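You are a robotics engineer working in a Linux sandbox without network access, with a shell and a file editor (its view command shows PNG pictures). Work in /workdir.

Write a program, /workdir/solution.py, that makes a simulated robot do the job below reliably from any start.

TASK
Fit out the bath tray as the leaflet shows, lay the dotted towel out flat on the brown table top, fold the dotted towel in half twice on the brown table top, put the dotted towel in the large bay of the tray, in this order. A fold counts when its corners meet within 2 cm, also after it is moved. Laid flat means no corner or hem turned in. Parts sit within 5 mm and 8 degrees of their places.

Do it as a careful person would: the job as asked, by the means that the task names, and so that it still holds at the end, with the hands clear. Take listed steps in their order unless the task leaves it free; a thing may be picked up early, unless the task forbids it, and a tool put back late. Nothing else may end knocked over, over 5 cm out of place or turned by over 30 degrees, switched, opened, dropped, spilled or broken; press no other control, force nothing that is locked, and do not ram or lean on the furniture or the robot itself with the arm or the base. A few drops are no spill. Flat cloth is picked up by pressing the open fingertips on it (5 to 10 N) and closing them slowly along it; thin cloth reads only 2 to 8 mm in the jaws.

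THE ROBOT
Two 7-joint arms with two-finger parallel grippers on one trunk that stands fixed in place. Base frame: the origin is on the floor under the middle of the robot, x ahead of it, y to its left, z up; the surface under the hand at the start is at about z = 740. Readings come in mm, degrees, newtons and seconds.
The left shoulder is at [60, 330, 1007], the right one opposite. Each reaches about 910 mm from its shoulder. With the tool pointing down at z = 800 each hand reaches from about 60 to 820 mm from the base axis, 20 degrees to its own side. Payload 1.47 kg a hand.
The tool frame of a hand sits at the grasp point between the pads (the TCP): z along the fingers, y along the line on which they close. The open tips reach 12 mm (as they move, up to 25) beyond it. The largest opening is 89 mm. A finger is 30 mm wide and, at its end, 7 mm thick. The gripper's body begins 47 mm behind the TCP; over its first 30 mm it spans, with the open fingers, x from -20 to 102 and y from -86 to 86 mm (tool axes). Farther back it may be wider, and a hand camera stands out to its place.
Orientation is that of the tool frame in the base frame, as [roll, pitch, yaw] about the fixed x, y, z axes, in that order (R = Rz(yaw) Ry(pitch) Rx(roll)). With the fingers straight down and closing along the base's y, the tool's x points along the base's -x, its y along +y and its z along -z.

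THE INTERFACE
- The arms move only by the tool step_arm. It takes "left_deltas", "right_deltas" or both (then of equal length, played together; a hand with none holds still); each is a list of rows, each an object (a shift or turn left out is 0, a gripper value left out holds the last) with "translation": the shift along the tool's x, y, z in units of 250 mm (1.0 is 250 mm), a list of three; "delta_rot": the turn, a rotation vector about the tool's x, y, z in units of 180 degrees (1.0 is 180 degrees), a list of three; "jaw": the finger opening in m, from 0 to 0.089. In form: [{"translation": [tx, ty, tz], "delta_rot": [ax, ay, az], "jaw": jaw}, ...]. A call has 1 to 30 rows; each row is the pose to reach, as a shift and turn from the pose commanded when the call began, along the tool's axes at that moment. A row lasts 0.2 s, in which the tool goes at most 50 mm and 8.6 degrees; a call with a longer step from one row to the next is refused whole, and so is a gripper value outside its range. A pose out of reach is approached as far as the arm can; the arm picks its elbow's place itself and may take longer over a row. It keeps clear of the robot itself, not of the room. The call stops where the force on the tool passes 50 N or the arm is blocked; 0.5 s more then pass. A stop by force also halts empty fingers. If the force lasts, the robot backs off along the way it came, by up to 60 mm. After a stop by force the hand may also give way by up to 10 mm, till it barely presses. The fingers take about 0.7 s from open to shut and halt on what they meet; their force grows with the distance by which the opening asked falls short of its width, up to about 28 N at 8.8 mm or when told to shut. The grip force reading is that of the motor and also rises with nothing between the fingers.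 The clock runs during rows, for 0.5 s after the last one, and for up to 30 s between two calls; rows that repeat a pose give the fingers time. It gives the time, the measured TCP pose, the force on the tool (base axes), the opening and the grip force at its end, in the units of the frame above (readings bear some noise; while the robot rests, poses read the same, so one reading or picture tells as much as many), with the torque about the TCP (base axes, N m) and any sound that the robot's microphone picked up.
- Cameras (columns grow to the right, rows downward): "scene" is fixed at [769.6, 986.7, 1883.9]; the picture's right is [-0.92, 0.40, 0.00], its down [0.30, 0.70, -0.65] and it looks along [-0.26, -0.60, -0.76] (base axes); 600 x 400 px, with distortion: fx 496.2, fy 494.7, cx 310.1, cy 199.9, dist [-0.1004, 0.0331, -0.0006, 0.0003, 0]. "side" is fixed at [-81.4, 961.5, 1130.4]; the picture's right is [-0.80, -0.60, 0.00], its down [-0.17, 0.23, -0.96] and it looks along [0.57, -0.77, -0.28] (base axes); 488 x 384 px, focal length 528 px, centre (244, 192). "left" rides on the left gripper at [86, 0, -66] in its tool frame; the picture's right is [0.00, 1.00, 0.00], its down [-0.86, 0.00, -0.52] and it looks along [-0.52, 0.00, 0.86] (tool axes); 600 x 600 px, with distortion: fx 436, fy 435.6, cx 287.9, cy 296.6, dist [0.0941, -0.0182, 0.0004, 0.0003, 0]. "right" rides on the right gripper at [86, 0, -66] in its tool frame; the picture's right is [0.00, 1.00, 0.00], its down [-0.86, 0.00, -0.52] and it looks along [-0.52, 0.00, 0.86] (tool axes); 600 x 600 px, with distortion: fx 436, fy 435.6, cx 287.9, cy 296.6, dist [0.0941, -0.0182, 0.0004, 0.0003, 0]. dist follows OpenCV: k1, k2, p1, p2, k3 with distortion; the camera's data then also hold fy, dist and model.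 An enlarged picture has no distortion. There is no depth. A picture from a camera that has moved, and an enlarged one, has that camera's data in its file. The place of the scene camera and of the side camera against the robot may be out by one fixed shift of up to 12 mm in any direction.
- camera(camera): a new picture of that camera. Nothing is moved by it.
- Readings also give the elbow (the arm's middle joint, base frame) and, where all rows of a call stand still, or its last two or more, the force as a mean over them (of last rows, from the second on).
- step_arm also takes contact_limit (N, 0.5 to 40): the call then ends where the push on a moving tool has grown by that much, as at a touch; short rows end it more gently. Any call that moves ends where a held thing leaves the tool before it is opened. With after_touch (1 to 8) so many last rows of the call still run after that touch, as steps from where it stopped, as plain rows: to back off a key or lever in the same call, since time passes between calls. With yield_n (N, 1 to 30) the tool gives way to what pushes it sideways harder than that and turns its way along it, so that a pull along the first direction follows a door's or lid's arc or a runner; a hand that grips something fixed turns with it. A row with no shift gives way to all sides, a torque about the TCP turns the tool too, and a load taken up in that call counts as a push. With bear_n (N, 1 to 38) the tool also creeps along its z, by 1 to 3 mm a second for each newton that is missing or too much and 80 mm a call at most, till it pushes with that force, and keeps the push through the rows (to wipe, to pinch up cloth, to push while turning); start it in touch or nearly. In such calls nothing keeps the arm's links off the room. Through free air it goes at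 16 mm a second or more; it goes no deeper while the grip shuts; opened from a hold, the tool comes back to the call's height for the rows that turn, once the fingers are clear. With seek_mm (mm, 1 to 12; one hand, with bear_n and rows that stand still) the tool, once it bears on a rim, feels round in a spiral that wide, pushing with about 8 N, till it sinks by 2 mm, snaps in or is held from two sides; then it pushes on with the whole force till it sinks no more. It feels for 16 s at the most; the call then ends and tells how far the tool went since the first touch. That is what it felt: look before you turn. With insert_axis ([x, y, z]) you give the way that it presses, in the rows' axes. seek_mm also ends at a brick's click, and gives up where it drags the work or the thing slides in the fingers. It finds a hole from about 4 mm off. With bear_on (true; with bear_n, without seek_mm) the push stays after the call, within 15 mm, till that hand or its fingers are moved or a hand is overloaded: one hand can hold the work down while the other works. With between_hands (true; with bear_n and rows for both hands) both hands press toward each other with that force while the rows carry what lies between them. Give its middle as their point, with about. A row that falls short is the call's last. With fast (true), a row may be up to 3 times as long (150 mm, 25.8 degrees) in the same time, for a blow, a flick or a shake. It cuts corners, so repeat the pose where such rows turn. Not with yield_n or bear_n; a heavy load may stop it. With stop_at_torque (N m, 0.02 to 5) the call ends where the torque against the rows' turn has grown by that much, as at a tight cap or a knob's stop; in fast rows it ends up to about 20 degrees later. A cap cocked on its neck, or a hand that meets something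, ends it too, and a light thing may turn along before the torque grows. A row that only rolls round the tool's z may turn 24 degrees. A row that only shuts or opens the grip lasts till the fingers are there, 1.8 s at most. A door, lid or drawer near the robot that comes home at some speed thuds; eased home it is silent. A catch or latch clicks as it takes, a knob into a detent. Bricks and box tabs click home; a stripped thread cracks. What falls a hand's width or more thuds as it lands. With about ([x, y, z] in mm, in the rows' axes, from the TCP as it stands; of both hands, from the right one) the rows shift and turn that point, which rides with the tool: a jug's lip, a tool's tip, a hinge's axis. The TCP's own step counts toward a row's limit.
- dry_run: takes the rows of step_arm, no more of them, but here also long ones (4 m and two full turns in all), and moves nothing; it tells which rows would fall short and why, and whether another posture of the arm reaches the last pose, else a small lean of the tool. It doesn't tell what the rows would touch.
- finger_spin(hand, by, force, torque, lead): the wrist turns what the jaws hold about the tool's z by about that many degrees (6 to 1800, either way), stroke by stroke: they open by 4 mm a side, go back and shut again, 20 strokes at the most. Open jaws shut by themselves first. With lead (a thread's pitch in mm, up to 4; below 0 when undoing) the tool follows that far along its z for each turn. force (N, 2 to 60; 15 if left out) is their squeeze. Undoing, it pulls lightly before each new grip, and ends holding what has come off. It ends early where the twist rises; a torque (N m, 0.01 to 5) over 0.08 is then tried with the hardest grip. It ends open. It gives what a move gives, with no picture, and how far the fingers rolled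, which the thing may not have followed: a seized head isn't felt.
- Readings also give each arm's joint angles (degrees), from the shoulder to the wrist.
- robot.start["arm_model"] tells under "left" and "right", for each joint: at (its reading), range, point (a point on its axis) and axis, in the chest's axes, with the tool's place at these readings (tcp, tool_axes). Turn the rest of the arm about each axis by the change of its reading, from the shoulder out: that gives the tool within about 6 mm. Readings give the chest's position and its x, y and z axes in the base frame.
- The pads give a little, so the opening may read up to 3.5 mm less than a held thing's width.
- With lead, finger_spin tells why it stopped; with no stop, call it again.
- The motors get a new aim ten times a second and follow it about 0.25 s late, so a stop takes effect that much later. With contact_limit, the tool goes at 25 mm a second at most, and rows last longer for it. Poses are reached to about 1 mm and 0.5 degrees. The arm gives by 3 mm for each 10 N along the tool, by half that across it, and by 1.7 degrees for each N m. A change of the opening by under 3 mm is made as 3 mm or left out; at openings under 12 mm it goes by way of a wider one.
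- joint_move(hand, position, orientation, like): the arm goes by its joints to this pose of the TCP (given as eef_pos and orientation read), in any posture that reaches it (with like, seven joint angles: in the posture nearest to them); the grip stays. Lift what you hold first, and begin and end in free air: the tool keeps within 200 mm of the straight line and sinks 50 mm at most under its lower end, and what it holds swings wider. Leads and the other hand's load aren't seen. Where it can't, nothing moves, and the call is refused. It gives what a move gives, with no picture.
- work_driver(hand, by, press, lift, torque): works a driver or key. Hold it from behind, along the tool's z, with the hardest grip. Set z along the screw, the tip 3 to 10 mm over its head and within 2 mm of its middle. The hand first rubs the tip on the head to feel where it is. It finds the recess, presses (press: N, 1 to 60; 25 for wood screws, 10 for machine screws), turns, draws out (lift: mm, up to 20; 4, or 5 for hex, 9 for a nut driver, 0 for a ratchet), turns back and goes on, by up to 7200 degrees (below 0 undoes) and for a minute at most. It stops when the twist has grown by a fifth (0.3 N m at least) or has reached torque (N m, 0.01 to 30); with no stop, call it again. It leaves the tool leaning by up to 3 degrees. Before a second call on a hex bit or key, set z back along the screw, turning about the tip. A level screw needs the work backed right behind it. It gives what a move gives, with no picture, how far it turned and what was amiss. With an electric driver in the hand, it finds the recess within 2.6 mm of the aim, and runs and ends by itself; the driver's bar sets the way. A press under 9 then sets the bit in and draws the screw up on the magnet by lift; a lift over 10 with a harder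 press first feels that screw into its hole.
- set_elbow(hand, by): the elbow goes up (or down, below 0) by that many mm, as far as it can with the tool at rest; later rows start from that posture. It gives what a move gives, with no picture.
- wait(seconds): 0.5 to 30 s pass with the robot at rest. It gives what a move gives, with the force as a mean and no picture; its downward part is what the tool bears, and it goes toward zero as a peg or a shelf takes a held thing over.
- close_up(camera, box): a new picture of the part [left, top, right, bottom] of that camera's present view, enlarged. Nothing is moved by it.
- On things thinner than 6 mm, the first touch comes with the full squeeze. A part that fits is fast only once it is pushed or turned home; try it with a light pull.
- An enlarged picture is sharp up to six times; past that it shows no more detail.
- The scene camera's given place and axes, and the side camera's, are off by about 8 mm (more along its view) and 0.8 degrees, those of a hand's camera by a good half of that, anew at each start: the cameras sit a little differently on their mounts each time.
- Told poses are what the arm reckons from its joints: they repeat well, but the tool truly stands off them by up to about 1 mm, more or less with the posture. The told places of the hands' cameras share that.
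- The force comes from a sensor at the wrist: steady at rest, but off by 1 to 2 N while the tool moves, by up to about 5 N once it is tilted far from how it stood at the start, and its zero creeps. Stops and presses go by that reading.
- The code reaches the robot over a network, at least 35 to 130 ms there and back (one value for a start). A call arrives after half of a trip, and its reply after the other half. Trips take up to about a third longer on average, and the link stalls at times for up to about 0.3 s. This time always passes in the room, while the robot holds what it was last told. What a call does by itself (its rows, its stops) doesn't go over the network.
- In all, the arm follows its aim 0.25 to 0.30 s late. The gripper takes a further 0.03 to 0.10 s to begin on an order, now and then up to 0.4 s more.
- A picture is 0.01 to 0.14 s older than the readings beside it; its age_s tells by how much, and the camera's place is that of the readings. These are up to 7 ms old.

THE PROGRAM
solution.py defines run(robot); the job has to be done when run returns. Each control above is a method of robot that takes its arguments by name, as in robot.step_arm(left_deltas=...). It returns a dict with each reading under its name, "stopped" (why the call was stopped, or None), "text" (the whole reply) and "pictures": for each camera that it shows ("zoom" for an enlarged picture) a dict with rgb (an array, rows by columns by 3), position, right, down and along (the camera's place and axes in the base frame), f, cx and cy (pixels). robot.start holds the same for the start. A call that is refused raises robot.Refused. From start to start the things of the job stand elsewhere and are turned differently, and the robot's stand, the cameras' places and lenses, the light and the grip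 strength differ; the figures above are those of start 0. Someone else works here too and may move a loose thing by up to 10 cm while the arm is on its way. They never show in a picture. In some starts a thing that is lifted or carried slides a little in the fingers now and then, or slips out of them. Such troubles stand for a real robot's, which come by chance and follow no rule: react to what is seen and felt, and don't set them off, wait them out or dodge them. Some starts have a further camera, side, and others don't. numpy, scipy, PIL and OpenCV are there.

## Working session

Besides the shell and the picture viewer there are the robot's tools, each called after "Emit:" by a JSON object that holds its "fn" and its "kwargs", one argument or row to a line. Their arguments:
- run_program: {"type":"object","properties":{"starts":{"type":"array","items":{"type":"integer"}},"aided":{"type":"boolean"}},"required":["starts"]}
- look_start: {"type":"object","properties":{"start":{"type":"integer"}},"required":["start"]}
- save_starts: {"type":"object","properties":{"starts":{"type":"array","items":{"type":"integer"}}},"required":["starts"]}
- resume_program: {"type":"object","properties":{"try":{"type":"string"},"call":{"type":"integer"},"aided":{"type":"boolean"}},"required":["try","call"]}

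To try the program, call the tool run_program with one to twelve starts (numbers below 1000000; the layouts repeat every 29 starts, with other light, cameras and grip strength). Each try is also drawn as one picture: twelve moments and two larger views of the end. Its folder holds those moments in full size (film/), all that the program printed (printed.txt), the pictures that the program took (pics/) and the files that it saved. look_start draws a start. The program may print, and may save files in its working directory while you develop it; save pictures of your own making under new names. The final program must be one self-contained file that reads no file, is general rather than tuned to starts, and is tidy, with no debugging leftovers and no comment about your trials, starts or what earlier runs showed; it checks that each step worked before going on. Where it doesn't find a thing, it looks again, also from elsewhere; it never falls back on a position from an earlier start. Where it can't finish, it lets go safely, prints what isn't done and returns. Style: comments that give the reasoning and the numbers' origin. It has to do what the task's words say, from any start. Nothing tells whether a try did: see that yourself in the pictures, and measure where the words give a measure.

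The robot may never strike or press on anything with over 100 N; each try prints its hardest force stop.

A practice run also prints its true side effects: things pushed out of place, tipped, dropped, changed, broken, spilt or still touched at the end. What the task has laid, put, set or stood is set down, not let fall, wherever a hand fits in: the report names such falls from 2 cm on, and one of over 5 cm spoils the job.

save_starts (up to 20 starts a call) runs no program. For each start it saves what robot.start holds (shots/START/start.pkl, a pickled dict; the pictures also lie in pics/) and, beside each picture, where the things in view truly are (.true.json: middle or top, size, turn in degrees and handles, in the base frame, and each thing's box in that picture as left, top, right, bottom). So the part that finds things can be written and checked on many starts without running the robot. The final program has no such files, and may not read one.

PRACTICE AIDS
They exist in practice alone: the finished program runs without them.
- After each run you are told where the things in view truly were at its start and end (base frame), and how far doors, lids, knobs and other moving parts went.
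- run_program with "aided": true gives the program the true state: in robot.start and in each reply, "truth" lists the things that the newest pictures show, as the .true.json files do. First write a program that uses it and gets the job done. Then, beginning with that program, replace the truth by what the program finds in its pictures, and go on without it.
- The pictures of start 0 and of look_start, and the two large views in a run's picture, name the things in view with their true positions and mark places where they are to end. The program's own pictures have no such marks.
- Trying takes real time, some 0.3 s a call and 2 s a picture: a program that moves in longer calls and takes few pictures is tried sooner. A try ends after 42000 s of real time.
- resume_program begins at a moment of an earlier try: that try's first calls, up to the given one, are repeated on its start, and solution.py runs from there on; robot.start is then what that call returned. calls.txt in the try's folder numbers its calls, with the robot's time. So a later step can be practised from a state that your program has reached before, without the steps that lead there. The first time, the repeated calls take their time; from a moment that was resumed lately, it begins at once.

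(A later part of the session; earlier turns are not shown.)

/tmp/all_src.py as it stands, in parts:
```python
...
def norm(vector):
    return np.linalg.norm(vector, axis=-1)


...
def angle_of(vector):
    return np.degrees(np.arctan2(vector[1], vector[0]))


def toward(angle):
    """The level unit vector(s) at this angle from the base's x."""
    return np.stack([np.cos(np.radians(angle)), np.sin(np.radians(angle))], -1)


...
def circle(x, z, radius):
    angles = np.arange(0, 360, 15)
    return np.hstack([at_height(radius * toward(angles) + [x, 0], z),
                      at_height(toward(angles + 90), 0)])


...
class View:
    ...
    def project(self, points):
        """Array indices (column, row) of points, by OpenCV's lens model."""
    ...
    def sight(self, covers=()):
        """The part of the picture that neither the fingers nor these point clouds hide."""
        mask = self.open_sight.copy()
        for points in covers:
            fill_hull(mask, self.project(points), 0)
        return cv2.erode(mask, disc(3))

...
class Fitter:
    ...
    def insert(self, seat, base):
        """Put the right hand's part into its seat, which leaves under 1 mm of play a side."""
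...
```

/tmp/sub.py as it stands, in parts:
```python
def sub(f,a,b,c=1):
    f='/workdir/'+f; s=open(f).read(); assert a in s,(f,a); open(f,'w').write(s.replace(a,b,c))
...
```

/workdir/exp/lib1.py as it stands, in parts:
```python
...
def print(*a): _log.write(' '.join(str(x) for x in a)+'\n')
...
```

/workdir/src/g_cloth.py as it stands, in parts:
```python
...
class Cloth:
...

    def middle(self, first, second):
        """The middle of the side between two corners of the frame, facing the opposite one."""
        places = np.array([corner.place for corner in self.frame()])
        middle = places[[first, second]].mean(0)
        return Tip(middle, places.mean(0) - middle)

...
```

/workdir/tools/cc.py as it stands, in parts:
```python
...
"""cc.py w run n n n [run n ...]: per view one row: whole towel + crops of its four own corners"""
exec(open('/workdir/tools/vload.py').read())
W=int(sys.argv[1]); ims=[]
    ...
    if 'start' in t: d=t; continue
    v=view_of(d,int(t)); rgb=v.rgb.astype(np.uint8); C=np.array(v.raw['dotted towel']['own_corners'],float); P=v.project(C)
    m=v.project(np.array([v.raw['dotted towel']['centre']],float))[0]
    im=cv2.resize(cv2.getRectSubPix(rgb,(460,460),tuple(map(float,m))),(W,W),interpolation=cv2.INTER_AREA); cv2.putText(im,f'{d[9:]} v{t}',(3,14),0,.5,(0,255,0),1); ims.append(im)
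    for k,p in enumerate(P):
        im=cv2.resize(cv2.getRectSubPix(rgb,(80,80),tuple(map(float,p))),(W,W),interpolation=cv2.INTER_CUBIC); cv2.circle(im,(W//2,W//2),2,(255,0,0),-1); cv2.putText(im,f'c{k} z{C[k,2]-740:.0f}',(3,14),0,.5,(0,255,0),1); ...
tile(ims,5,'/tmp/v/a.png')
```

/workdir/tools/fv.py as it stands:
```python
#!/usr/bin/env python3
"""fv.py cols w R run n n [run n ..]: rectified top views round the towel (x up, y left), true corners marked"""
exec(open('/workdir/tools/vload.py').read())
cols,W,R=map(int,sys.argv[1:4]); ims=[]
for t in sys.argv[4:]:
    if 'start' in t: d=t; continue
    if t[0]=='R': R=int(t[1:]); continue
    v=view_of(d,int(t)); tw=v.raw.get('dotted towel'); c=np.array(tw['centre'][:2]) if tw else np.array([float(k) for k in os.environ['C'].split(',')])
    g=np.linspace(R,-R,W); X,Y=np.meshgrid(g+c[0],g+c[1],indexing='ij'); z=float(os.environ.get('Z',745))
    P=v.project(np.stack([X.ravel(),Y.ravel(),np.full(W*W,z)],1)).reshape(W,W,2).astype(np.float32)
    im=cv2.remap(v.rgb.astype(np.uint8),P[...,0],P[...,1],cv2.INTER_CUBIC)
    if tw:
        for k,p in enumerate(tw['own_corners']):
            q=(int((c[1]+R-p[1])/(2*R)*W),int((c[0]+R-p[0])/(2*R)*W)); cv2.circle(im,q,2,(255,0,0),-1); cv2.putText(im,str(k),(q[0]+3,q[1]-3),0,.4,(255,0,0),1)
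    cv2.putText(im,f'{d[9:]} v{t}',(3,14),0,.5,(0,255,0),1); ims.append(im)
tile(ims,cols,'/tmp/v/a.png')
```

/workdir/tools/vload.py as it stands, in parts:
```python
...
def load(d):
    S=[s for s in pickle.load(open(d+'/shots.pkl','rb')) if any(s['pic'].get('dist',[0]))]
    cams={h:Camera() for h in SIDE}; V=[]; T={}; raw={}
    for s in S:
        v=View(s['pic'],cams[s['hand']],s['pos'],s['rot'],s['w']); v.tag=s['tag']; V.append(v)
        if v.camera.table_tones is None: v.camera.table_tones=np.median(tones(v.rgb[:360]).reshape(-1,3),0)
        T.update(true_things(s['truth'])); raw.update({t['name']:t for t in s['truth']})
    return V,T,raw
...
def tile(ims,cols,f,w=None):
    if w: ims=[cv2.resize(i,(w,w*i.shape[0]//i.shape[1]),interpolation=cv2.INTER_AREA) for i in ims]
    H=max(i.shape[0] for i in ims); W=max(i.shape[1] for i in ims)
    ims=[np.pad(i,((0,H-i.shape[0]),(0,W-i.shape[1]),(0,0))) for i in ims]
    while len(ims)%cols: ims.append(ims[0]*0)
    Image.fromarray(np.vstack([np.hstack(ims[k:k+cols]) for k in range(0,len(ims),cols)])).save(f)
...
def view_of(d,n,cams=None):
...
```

```bash
cd /workdir; ls runs/036_start176 runs/036_start176/film | head -40; python3 - <<'EOF'
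import pickle,glob
s=pickle.load(open(sorted(glob.glob('shots/*/start.pkl'))[0],'rb'))
print(s.keys()); 
import json
m=s['arm_model']['right']
print(m if len(str(m))<2500 else str(m)[:2500])
EOF
```

```text
runs/036_start176:
calls.txt
film
film.png
log.txt
pics
printed.txt
solution.py
state.pkl
views

runs/036_start176/film:
00_0s.png
01_63s.png
02_111s.png
03_201s.png
04_319s.png
05_504s.png
06_702s.png
07_962s.png
08_1188s.png
09_1462s.png
10_1716s.png
11_2107s.png
dict_keys(['stopped', 'text', 'time_s', 'left_eef_pos', 'left_orientation', 'left_contact_force', 'left_torque', 'left_gripper_width', 'left_finger_force', 'left_joint angles', 'left_elbow', 'right_eef_pos', 'right_orientation', 'right_contact_force', 'right_torque', 'right_gripper_width', 'right_finger_force', 'right_joint angles', 'right_elbow', 'chest position', 'chest axes', 'pictures', 'arm_model'])
{'at': [5.24, 16.7, 30.93, 86.16, -8.63, 79.51, -143.34], 'range': [[-175.0, 175.0], [-116.0, 118.0], [-175.0, 175.0], [-3.0, 181.0], [-175.0, 175.0], [-95.0, 178.0], [-175.0, 175.0]], 'point': [[60.0, -330.0, 0.0], [60.0, -330.0, 0.0], [143.8, -322.3, 280.6], [184.3, -291.5, 267.7], [472.6, -91.4, 280.8], [472.6, -91.4, 280.8], [533.5, -46.0, 183.8]], 'axis': [[0.0, 0.0, 1.0], [-0.0912, 0.9958, 0.0], [0.2861, 0.0262, 0.9578], [-0.5686, 0.8093, 0.1477], [0.7887, 0.5873, -0.1817], [-0.5972, 0.8021, 0.0002], [0.0001, 0.0003, -1.0]], 'slides': [False, False, False, False, False, False, False], 'tcp': [533.5, -45.9, 34.0], 'tool_axes': [[-1.0, -0.0003, -0.0001], [-0.0003, 1.0, 0.0003], [0.0001, 0.0003, -1.0]]}
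```

View /workdir/runs/036_start176/film.png

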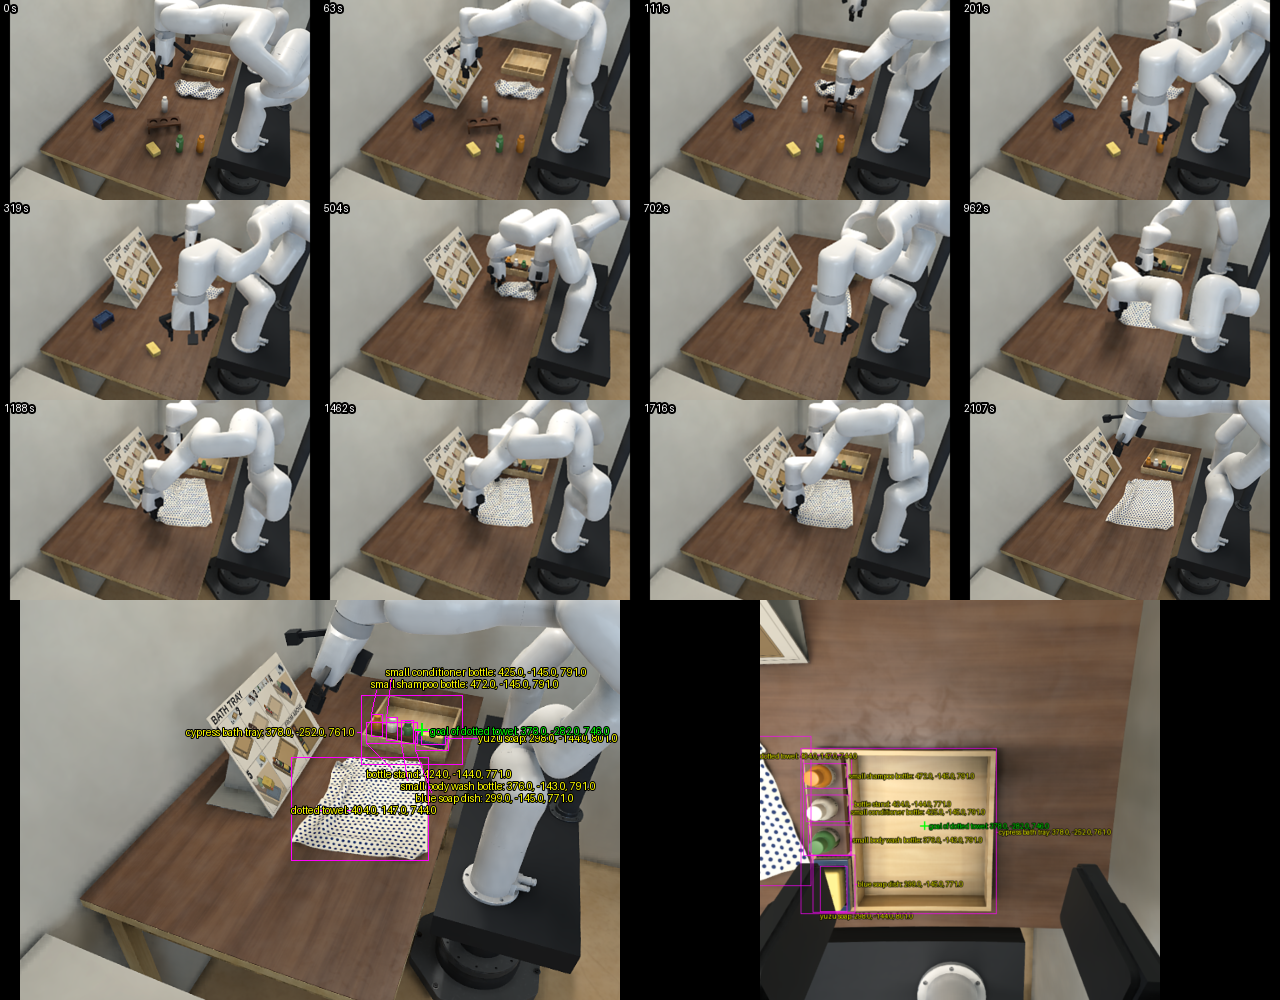

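```bash
cd /workdir; cat tools/cc.py; cat > tools/cz.py <<'EOF'
#!/usr/bin/env python3
"""cz.py cols w R run n n .. : raw-view crops round the mean of the true corners nearest to near-right (K=l: near-left)"""
exec(open('/workdir/tools/vload.py').read())
cols,W,R=map(int,sys.argv[1:4]); ims=[]; K=os.environ.get('K','r')
for t in sys.argv[4:]:
    if 'start' in t: d=t; continue
    if t in 'lr': K=t; continue
    v=view_of(d,int(t)); c=np.array(v.raw['dotted towel']['own_corners'],float)
    k=c[np.argmin(c[:,0]+c[:,1]*(1 if K=='r' else -1))]; m=c[np.linalg.norm(c-k,axis=1)<70].mean(0)+[15,15*(1 if K=='r' else -1),0]
    p=v.project(m[None])[0]; s=R*436/np.linalg.norm(v.eye-m); z=W/(2*s)
    im=cv2.warpAffine(v.rgb.astype(np.uint8),np.array([[z,0,W/2-z*p[0]],[0,z,W/2-z*p[1]]]),(W,W),flags=cv2.INTER_CUBIC)
    for j,(q,cc) in enumerate(zip((v.project(c)-p)*z+W/2,c)):
        if abs(q).max()<2000: q=tuple(int(x) for x in q); cv2.circle(im,q,3,(255,0,0),-1); cv2.putText(im,f'{j}:{cc[2]-740:.0f}',(q[0]+4,q[1]-4),0,.45,(255,0,0),1)
    cv2.putText(im,f'{d[9:]} v{t}',(3,16),0,.55,(0,255,0),2); ims.append(im)
tile(ims,cols,'/tmp/v/a.png')
EOF
python3 tools/cz.py 6 315 60 036_start204 91 92 93 036_start183 67 68 69 036_start207 65 66 67 036_start224 132 133 134 036_start198 87 88 89 036_start200 88 89 90
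```

```text
#!/usr/bin/env python3
"""cc.py w run n n n [run n ...]: per view one row: whole towel + crops of its four own corners"""
exec(open('/workdir/tools/vload.py').read())
W=int(sys.argv[1]); ims=[]
for t in sys.argv[2:]:
    if 'start' in t: d=t; continue
    v=view_of(d,int(t)); rgb=v.rgb.astype(np.uint8); C=np.array(v.raw['dotted towel']['own_corners'],float); P=v.project(C)
    m=v.project(np.array([v.raw['dotted towel']['centre']],float))[0]
    im=cv2.resize(cv2.getRectSubPix(rgb,(460,460),tuple(map(float,m))),(W,W),interpolation=cv2.INTER_AREA); cv2.putText(im,f'{d[9:]} v{t}',(3,14),0,.5,(0,255,0),1); ims.append(im)
    for k,p in enumerate(P):
        im=cv2.resize(cv2.getRectSubPix(rgb,(80,80),tuple(map(float,p))),(W,W),interpolation=cv2.INTER_CUBIC); cv2.circle(im,(W//2,W//2),2,(255,0,0),-1); cv2.putText(im,f'c{k} z{C[k,2]-740:.0f}',(3,14),0,.5,(0,255,0),1); ims.append(im)
tile(ims,5,'/tmp/v/a.png')
```

View /tmp/v/a.png

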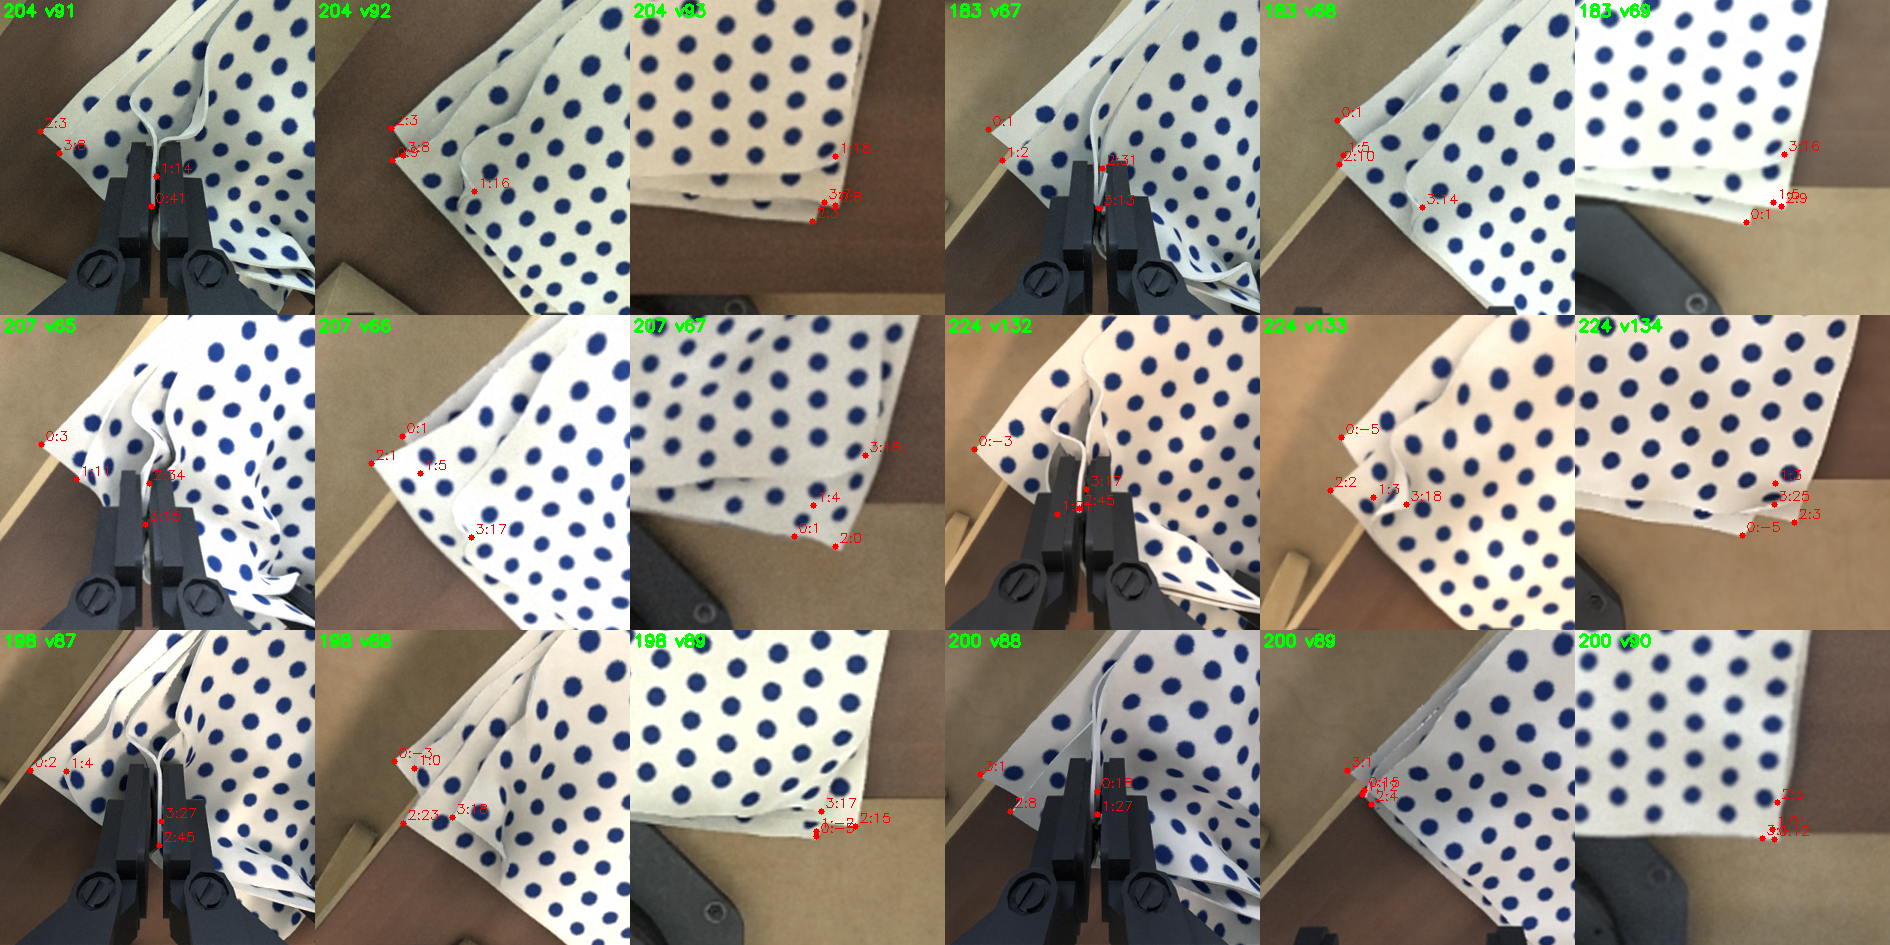

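```bash
cd /workdir
python3 tools/fv.py 4 470 290 036_start174 47 56 63 96 036_start184 227 237 244 036_start200 71; grep -E "TOP view(47|56|63|96) " runs/036_start174/log.txt | sed 's/tips.*//' | cut -c1-260
```

```text
[158 549s 1142r] TOP view47 area 0.915 [[614,369,741],[345,397,741],[298,-4,742],[613,-22,750]] open 0.9 top 797.0  frame [[301,-2],[341,399],[624,-35],[616,347]] sides [325,279,403,382] blunt [1,5,15,4] 
[219 682s 1509r] TOP view56 area 0.858 [[614,373,742],[392,405,741],[309,26,741],[618,-27,749]] open 0.84 top 796.0  frame [[308,26],[391,407],[629,-41],[615,372]] sides [328,226,390,414] blunt [3,2,16,1] 
[265 789s 1732r] TOP view63 area 0.916 [[338,410,741],[613,361,758],[617,-18,743],[304,13,747]] open 0.89 top 795.0  frame [[298,6],[339,412],[620,-19],[632,360]] sides [322,298,409,380] blunt [9,2,4,12] 
[480 1257s 3215r] TOP view96 area 0.920 [[615,367,743],[351,393,741],[304,-3,741],[617,-21,748]] open 0.9 top 798.0  frame [[304,-5],[348,398],[628,-34],[629,343]] sides [325,285,406,377] blunt [2,7,16,9] 
```

View /tmp/v/a.png

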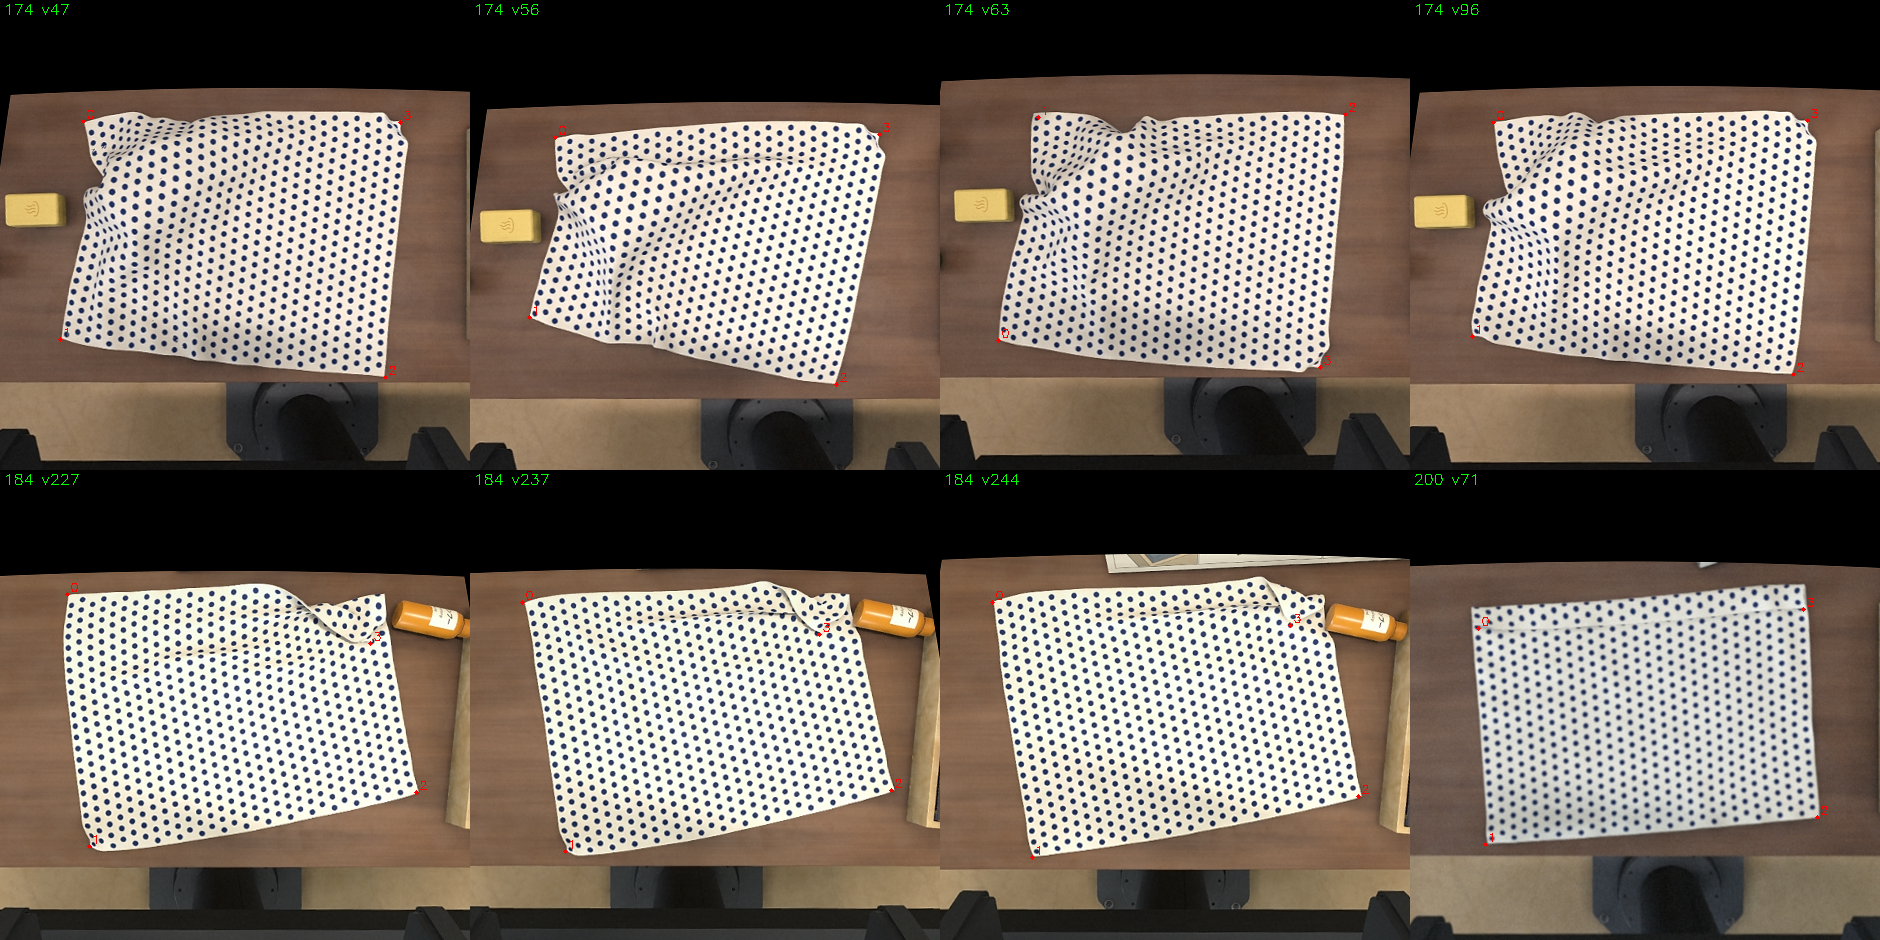

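```bash
cd /workdir; mkdir -p old/src_036; cp src/*.py old/src_036/; cat tools/sub.py; cat > /tmp/e1.py <<'EOF'
import sys; sys.path.insert(0,'/workdir/tools')
from sub import *
sub('src/g_cloth.py', '''    def middle(self, first, second):''', '''    def stray(self, corner):
        """How far the outline's corner is from where it was; nothing if it is out of sight.

        Its very tip may stand up and so seem displaced, so the hems next to it have the last word.
        """
        axes = toward(angle_of(corner.inward) + np.array([-45, 45]))
        local = (self.outline[~self.cut] - corner.place) @ axes.T
        local = local[norm(local) < 80]
        point = min(local, key=sum, default=np.full(2, 99))
        if norm(point) > 40:
            return np.zeros(2)
        beside = local - point
        sides = (abs(beside[:, ::-1] - 26) < 14) & (abs(beside) < 10)
        return (point + [np.median(across[side]) if side.sum() > 12 else 0
                         for across, side in zip(beside.T, sides.T)]) @ axes

    def middle(self, first, second):''')
EOF
python3 /tmp/e1.py; cat tools/vload.py; cat tools/build.sh
```

```text
def sub(f,a,b,c=1):
    f='/workdir/'+f; s=open(f).read(); assert a in s,(f,a); open(f,'w').write(s.replace(a,b,c))
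def between(f,a,b,new):
    f='/workdir/'+f; s=open(f).read(); i=s.index(a); j=s.index(b,i+1) if b else len(s); open(f,'w').write(s[:i]+new+s[j:])
import pickle,glob,time,sys,os
src=''.join(open(f).read() for f in sorted(glob.glob('/workdir/src/[a-y]_*.py')))
open('/tmp/all_src.py','w').write(src)
exec(compile(src,'/tmp/all_src.py','exec'))
from PIL import Image
NAMES={'bottle stand':STAND,'blue soap dish':DISH,'yuzu soap':SOAP,'small body wash bottle':GREEN,'small conditioner bottle':PLAIN,'small shampoo bottle':ORANGE,'cypress bath tray':TRAY}
def true_things(truth):
    return {NAMES[t['name']]:Thing(NAMES[t['name']],t['centre'],turn(UP*(t['yaw']+90))) for t in truth if t['name'] in NAMES}
def load(d):
    S=[s for s in pickle.load(open(d+'/shots.pkl','rb')) if any(s['pic'].get('dist',[0]))]
    cams={h:Camera() for h in SIDE}; V=[]; T={}; raw={}
    for s in S:
        v=View(s['pic'],cams[s['hand']],s['pos'],s['rot'],s['w']); v.tag=s['tag']; V.append(v)
        if v.camera.table_tones is None: v.camera.table_tones=np.median(tones(v.rgb[:360]).reshape(-1,3),0)
        T.update(true_things(s['truth'])); raw.update({t['name']:t for t in s['truth']})
    return V,T,raw
def draw(view,things,scale=1):
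    im=cv2.resize(view.rgb.astype(np.uint8),None,fx=scale,fy=scale,interpolation=cv2.INTER_CUBIC)
    cs,_=cv2.findContours(view.open_sight,cv2.RETR_LIST,cv2.CHAIN_APPROX_NONE)
    cv2.drawContours(im,[c*scale for c in cs],-1,(255,0,255),1)
    for t in things:
        for p in view.project(t.world(visible_edges(view,t)[:,:3])):
            cv2.circle(im,tuple(int(round(k)) for k in (p+.5)*scale-.5),1,(255,0,0),-1)
    return im
def tile(ims,cols,f,w=None):
    if w: ims=[cv2.resize(i,(w,w*i.shape[0]//i.shape[1]),interpolation=cv2.INTER_AREA) for i in ims]
    H=max(i.shape[0] for i in ims); W=max(i.shape[1] for i in ims)
    ims=[np.pad(i,((0,H-i.shape[0]),(0,W-i.shape[1]),(0,0))) for i in ims]
    while len(ims)%cols: ims.append(ims[0]*0)
    Image.fromarray(np.vstack([np.hstack(ims[k:k+cols]) for k in range(0,len(ims),cols)])).save(f)
BY={k.name:k for k in NAMES.values()}
def view_of(d,n,cams=None):
    s=pickle.load(open(f'/workdir/runs/{d}/views/{n}.pkl','rb'))
    pic=dict(s['pic']); pic['rgb']=cv2.imdecode(pic['rgb'],1)
    if cams is None: c=Camera(); c.mount=s['mount']
    else: c=cams[s['hand']]
    c.table_tones=s['tones']
    v=View(pic,c,s['pos'],s['rot'],s['w']); v.s=s; v.number=n
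    v.things={BY[k]:Thing(BY[k],*t) for k,t in s['things'].items()}
    v.true=true_things(s['truth'] or []); v.raw={t['name']:t for t in s['truth'] or []}
    v.loads={h:Thing(BY[t[0]],s['pos']+s['rot']@t[1],s['rot']@t[2]) for h,t in s['loads'].items() if h==s['hand']}
    return v
np.set_printoptions(precision=2,suppress=True,linewidth=200)
def cell_of(run):
    """a Cell (without a robot) with the state saved by that run"""
    s=pickle.load(open(f'/workdir/runs/{run}/state.pkl','rb')); by={k.name:k for k in NAMES.values()}
    class R: start={}
    c=Cell(R()); c.things={by[n]:Thing(by[n],*v) for n,v in s['things'].items()}; c.leaflet,c.heap,c.table_edge=s['leaflet'],s['heap'],s['edge']
    for h,(m,t) in s['cams'].items(): c.cameras[h].mount,c.cameras[h].table_tones=m,t
    back,side=c.table_edge+700,c.things[TRAY].centre[1]-370
    c.walls=np.vstack([grid([back],np.arange(side,800,40),range(740,1400,40)),grid(np.arange(100,back,40),[side],range(740,1400,40))])
    return c
#!/bin/sh
# build.sh final | build.sh dev [experiment.py ...]
cd /workdir; mode=$1; shift
if [ "$mode" = final ]; then cat src/[a-z]_*.py > solution.py; else cat src/[a-z]_*.py "$@" tools/dev.py > solution.py; fi
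python3 -m py_compile solution.py && wc -l solution.py
mkdir -p /tmp/imp && cd /tmp/imp && python3 -c "import runpy; runpy.run_path('/workdir/solution.py')"
```

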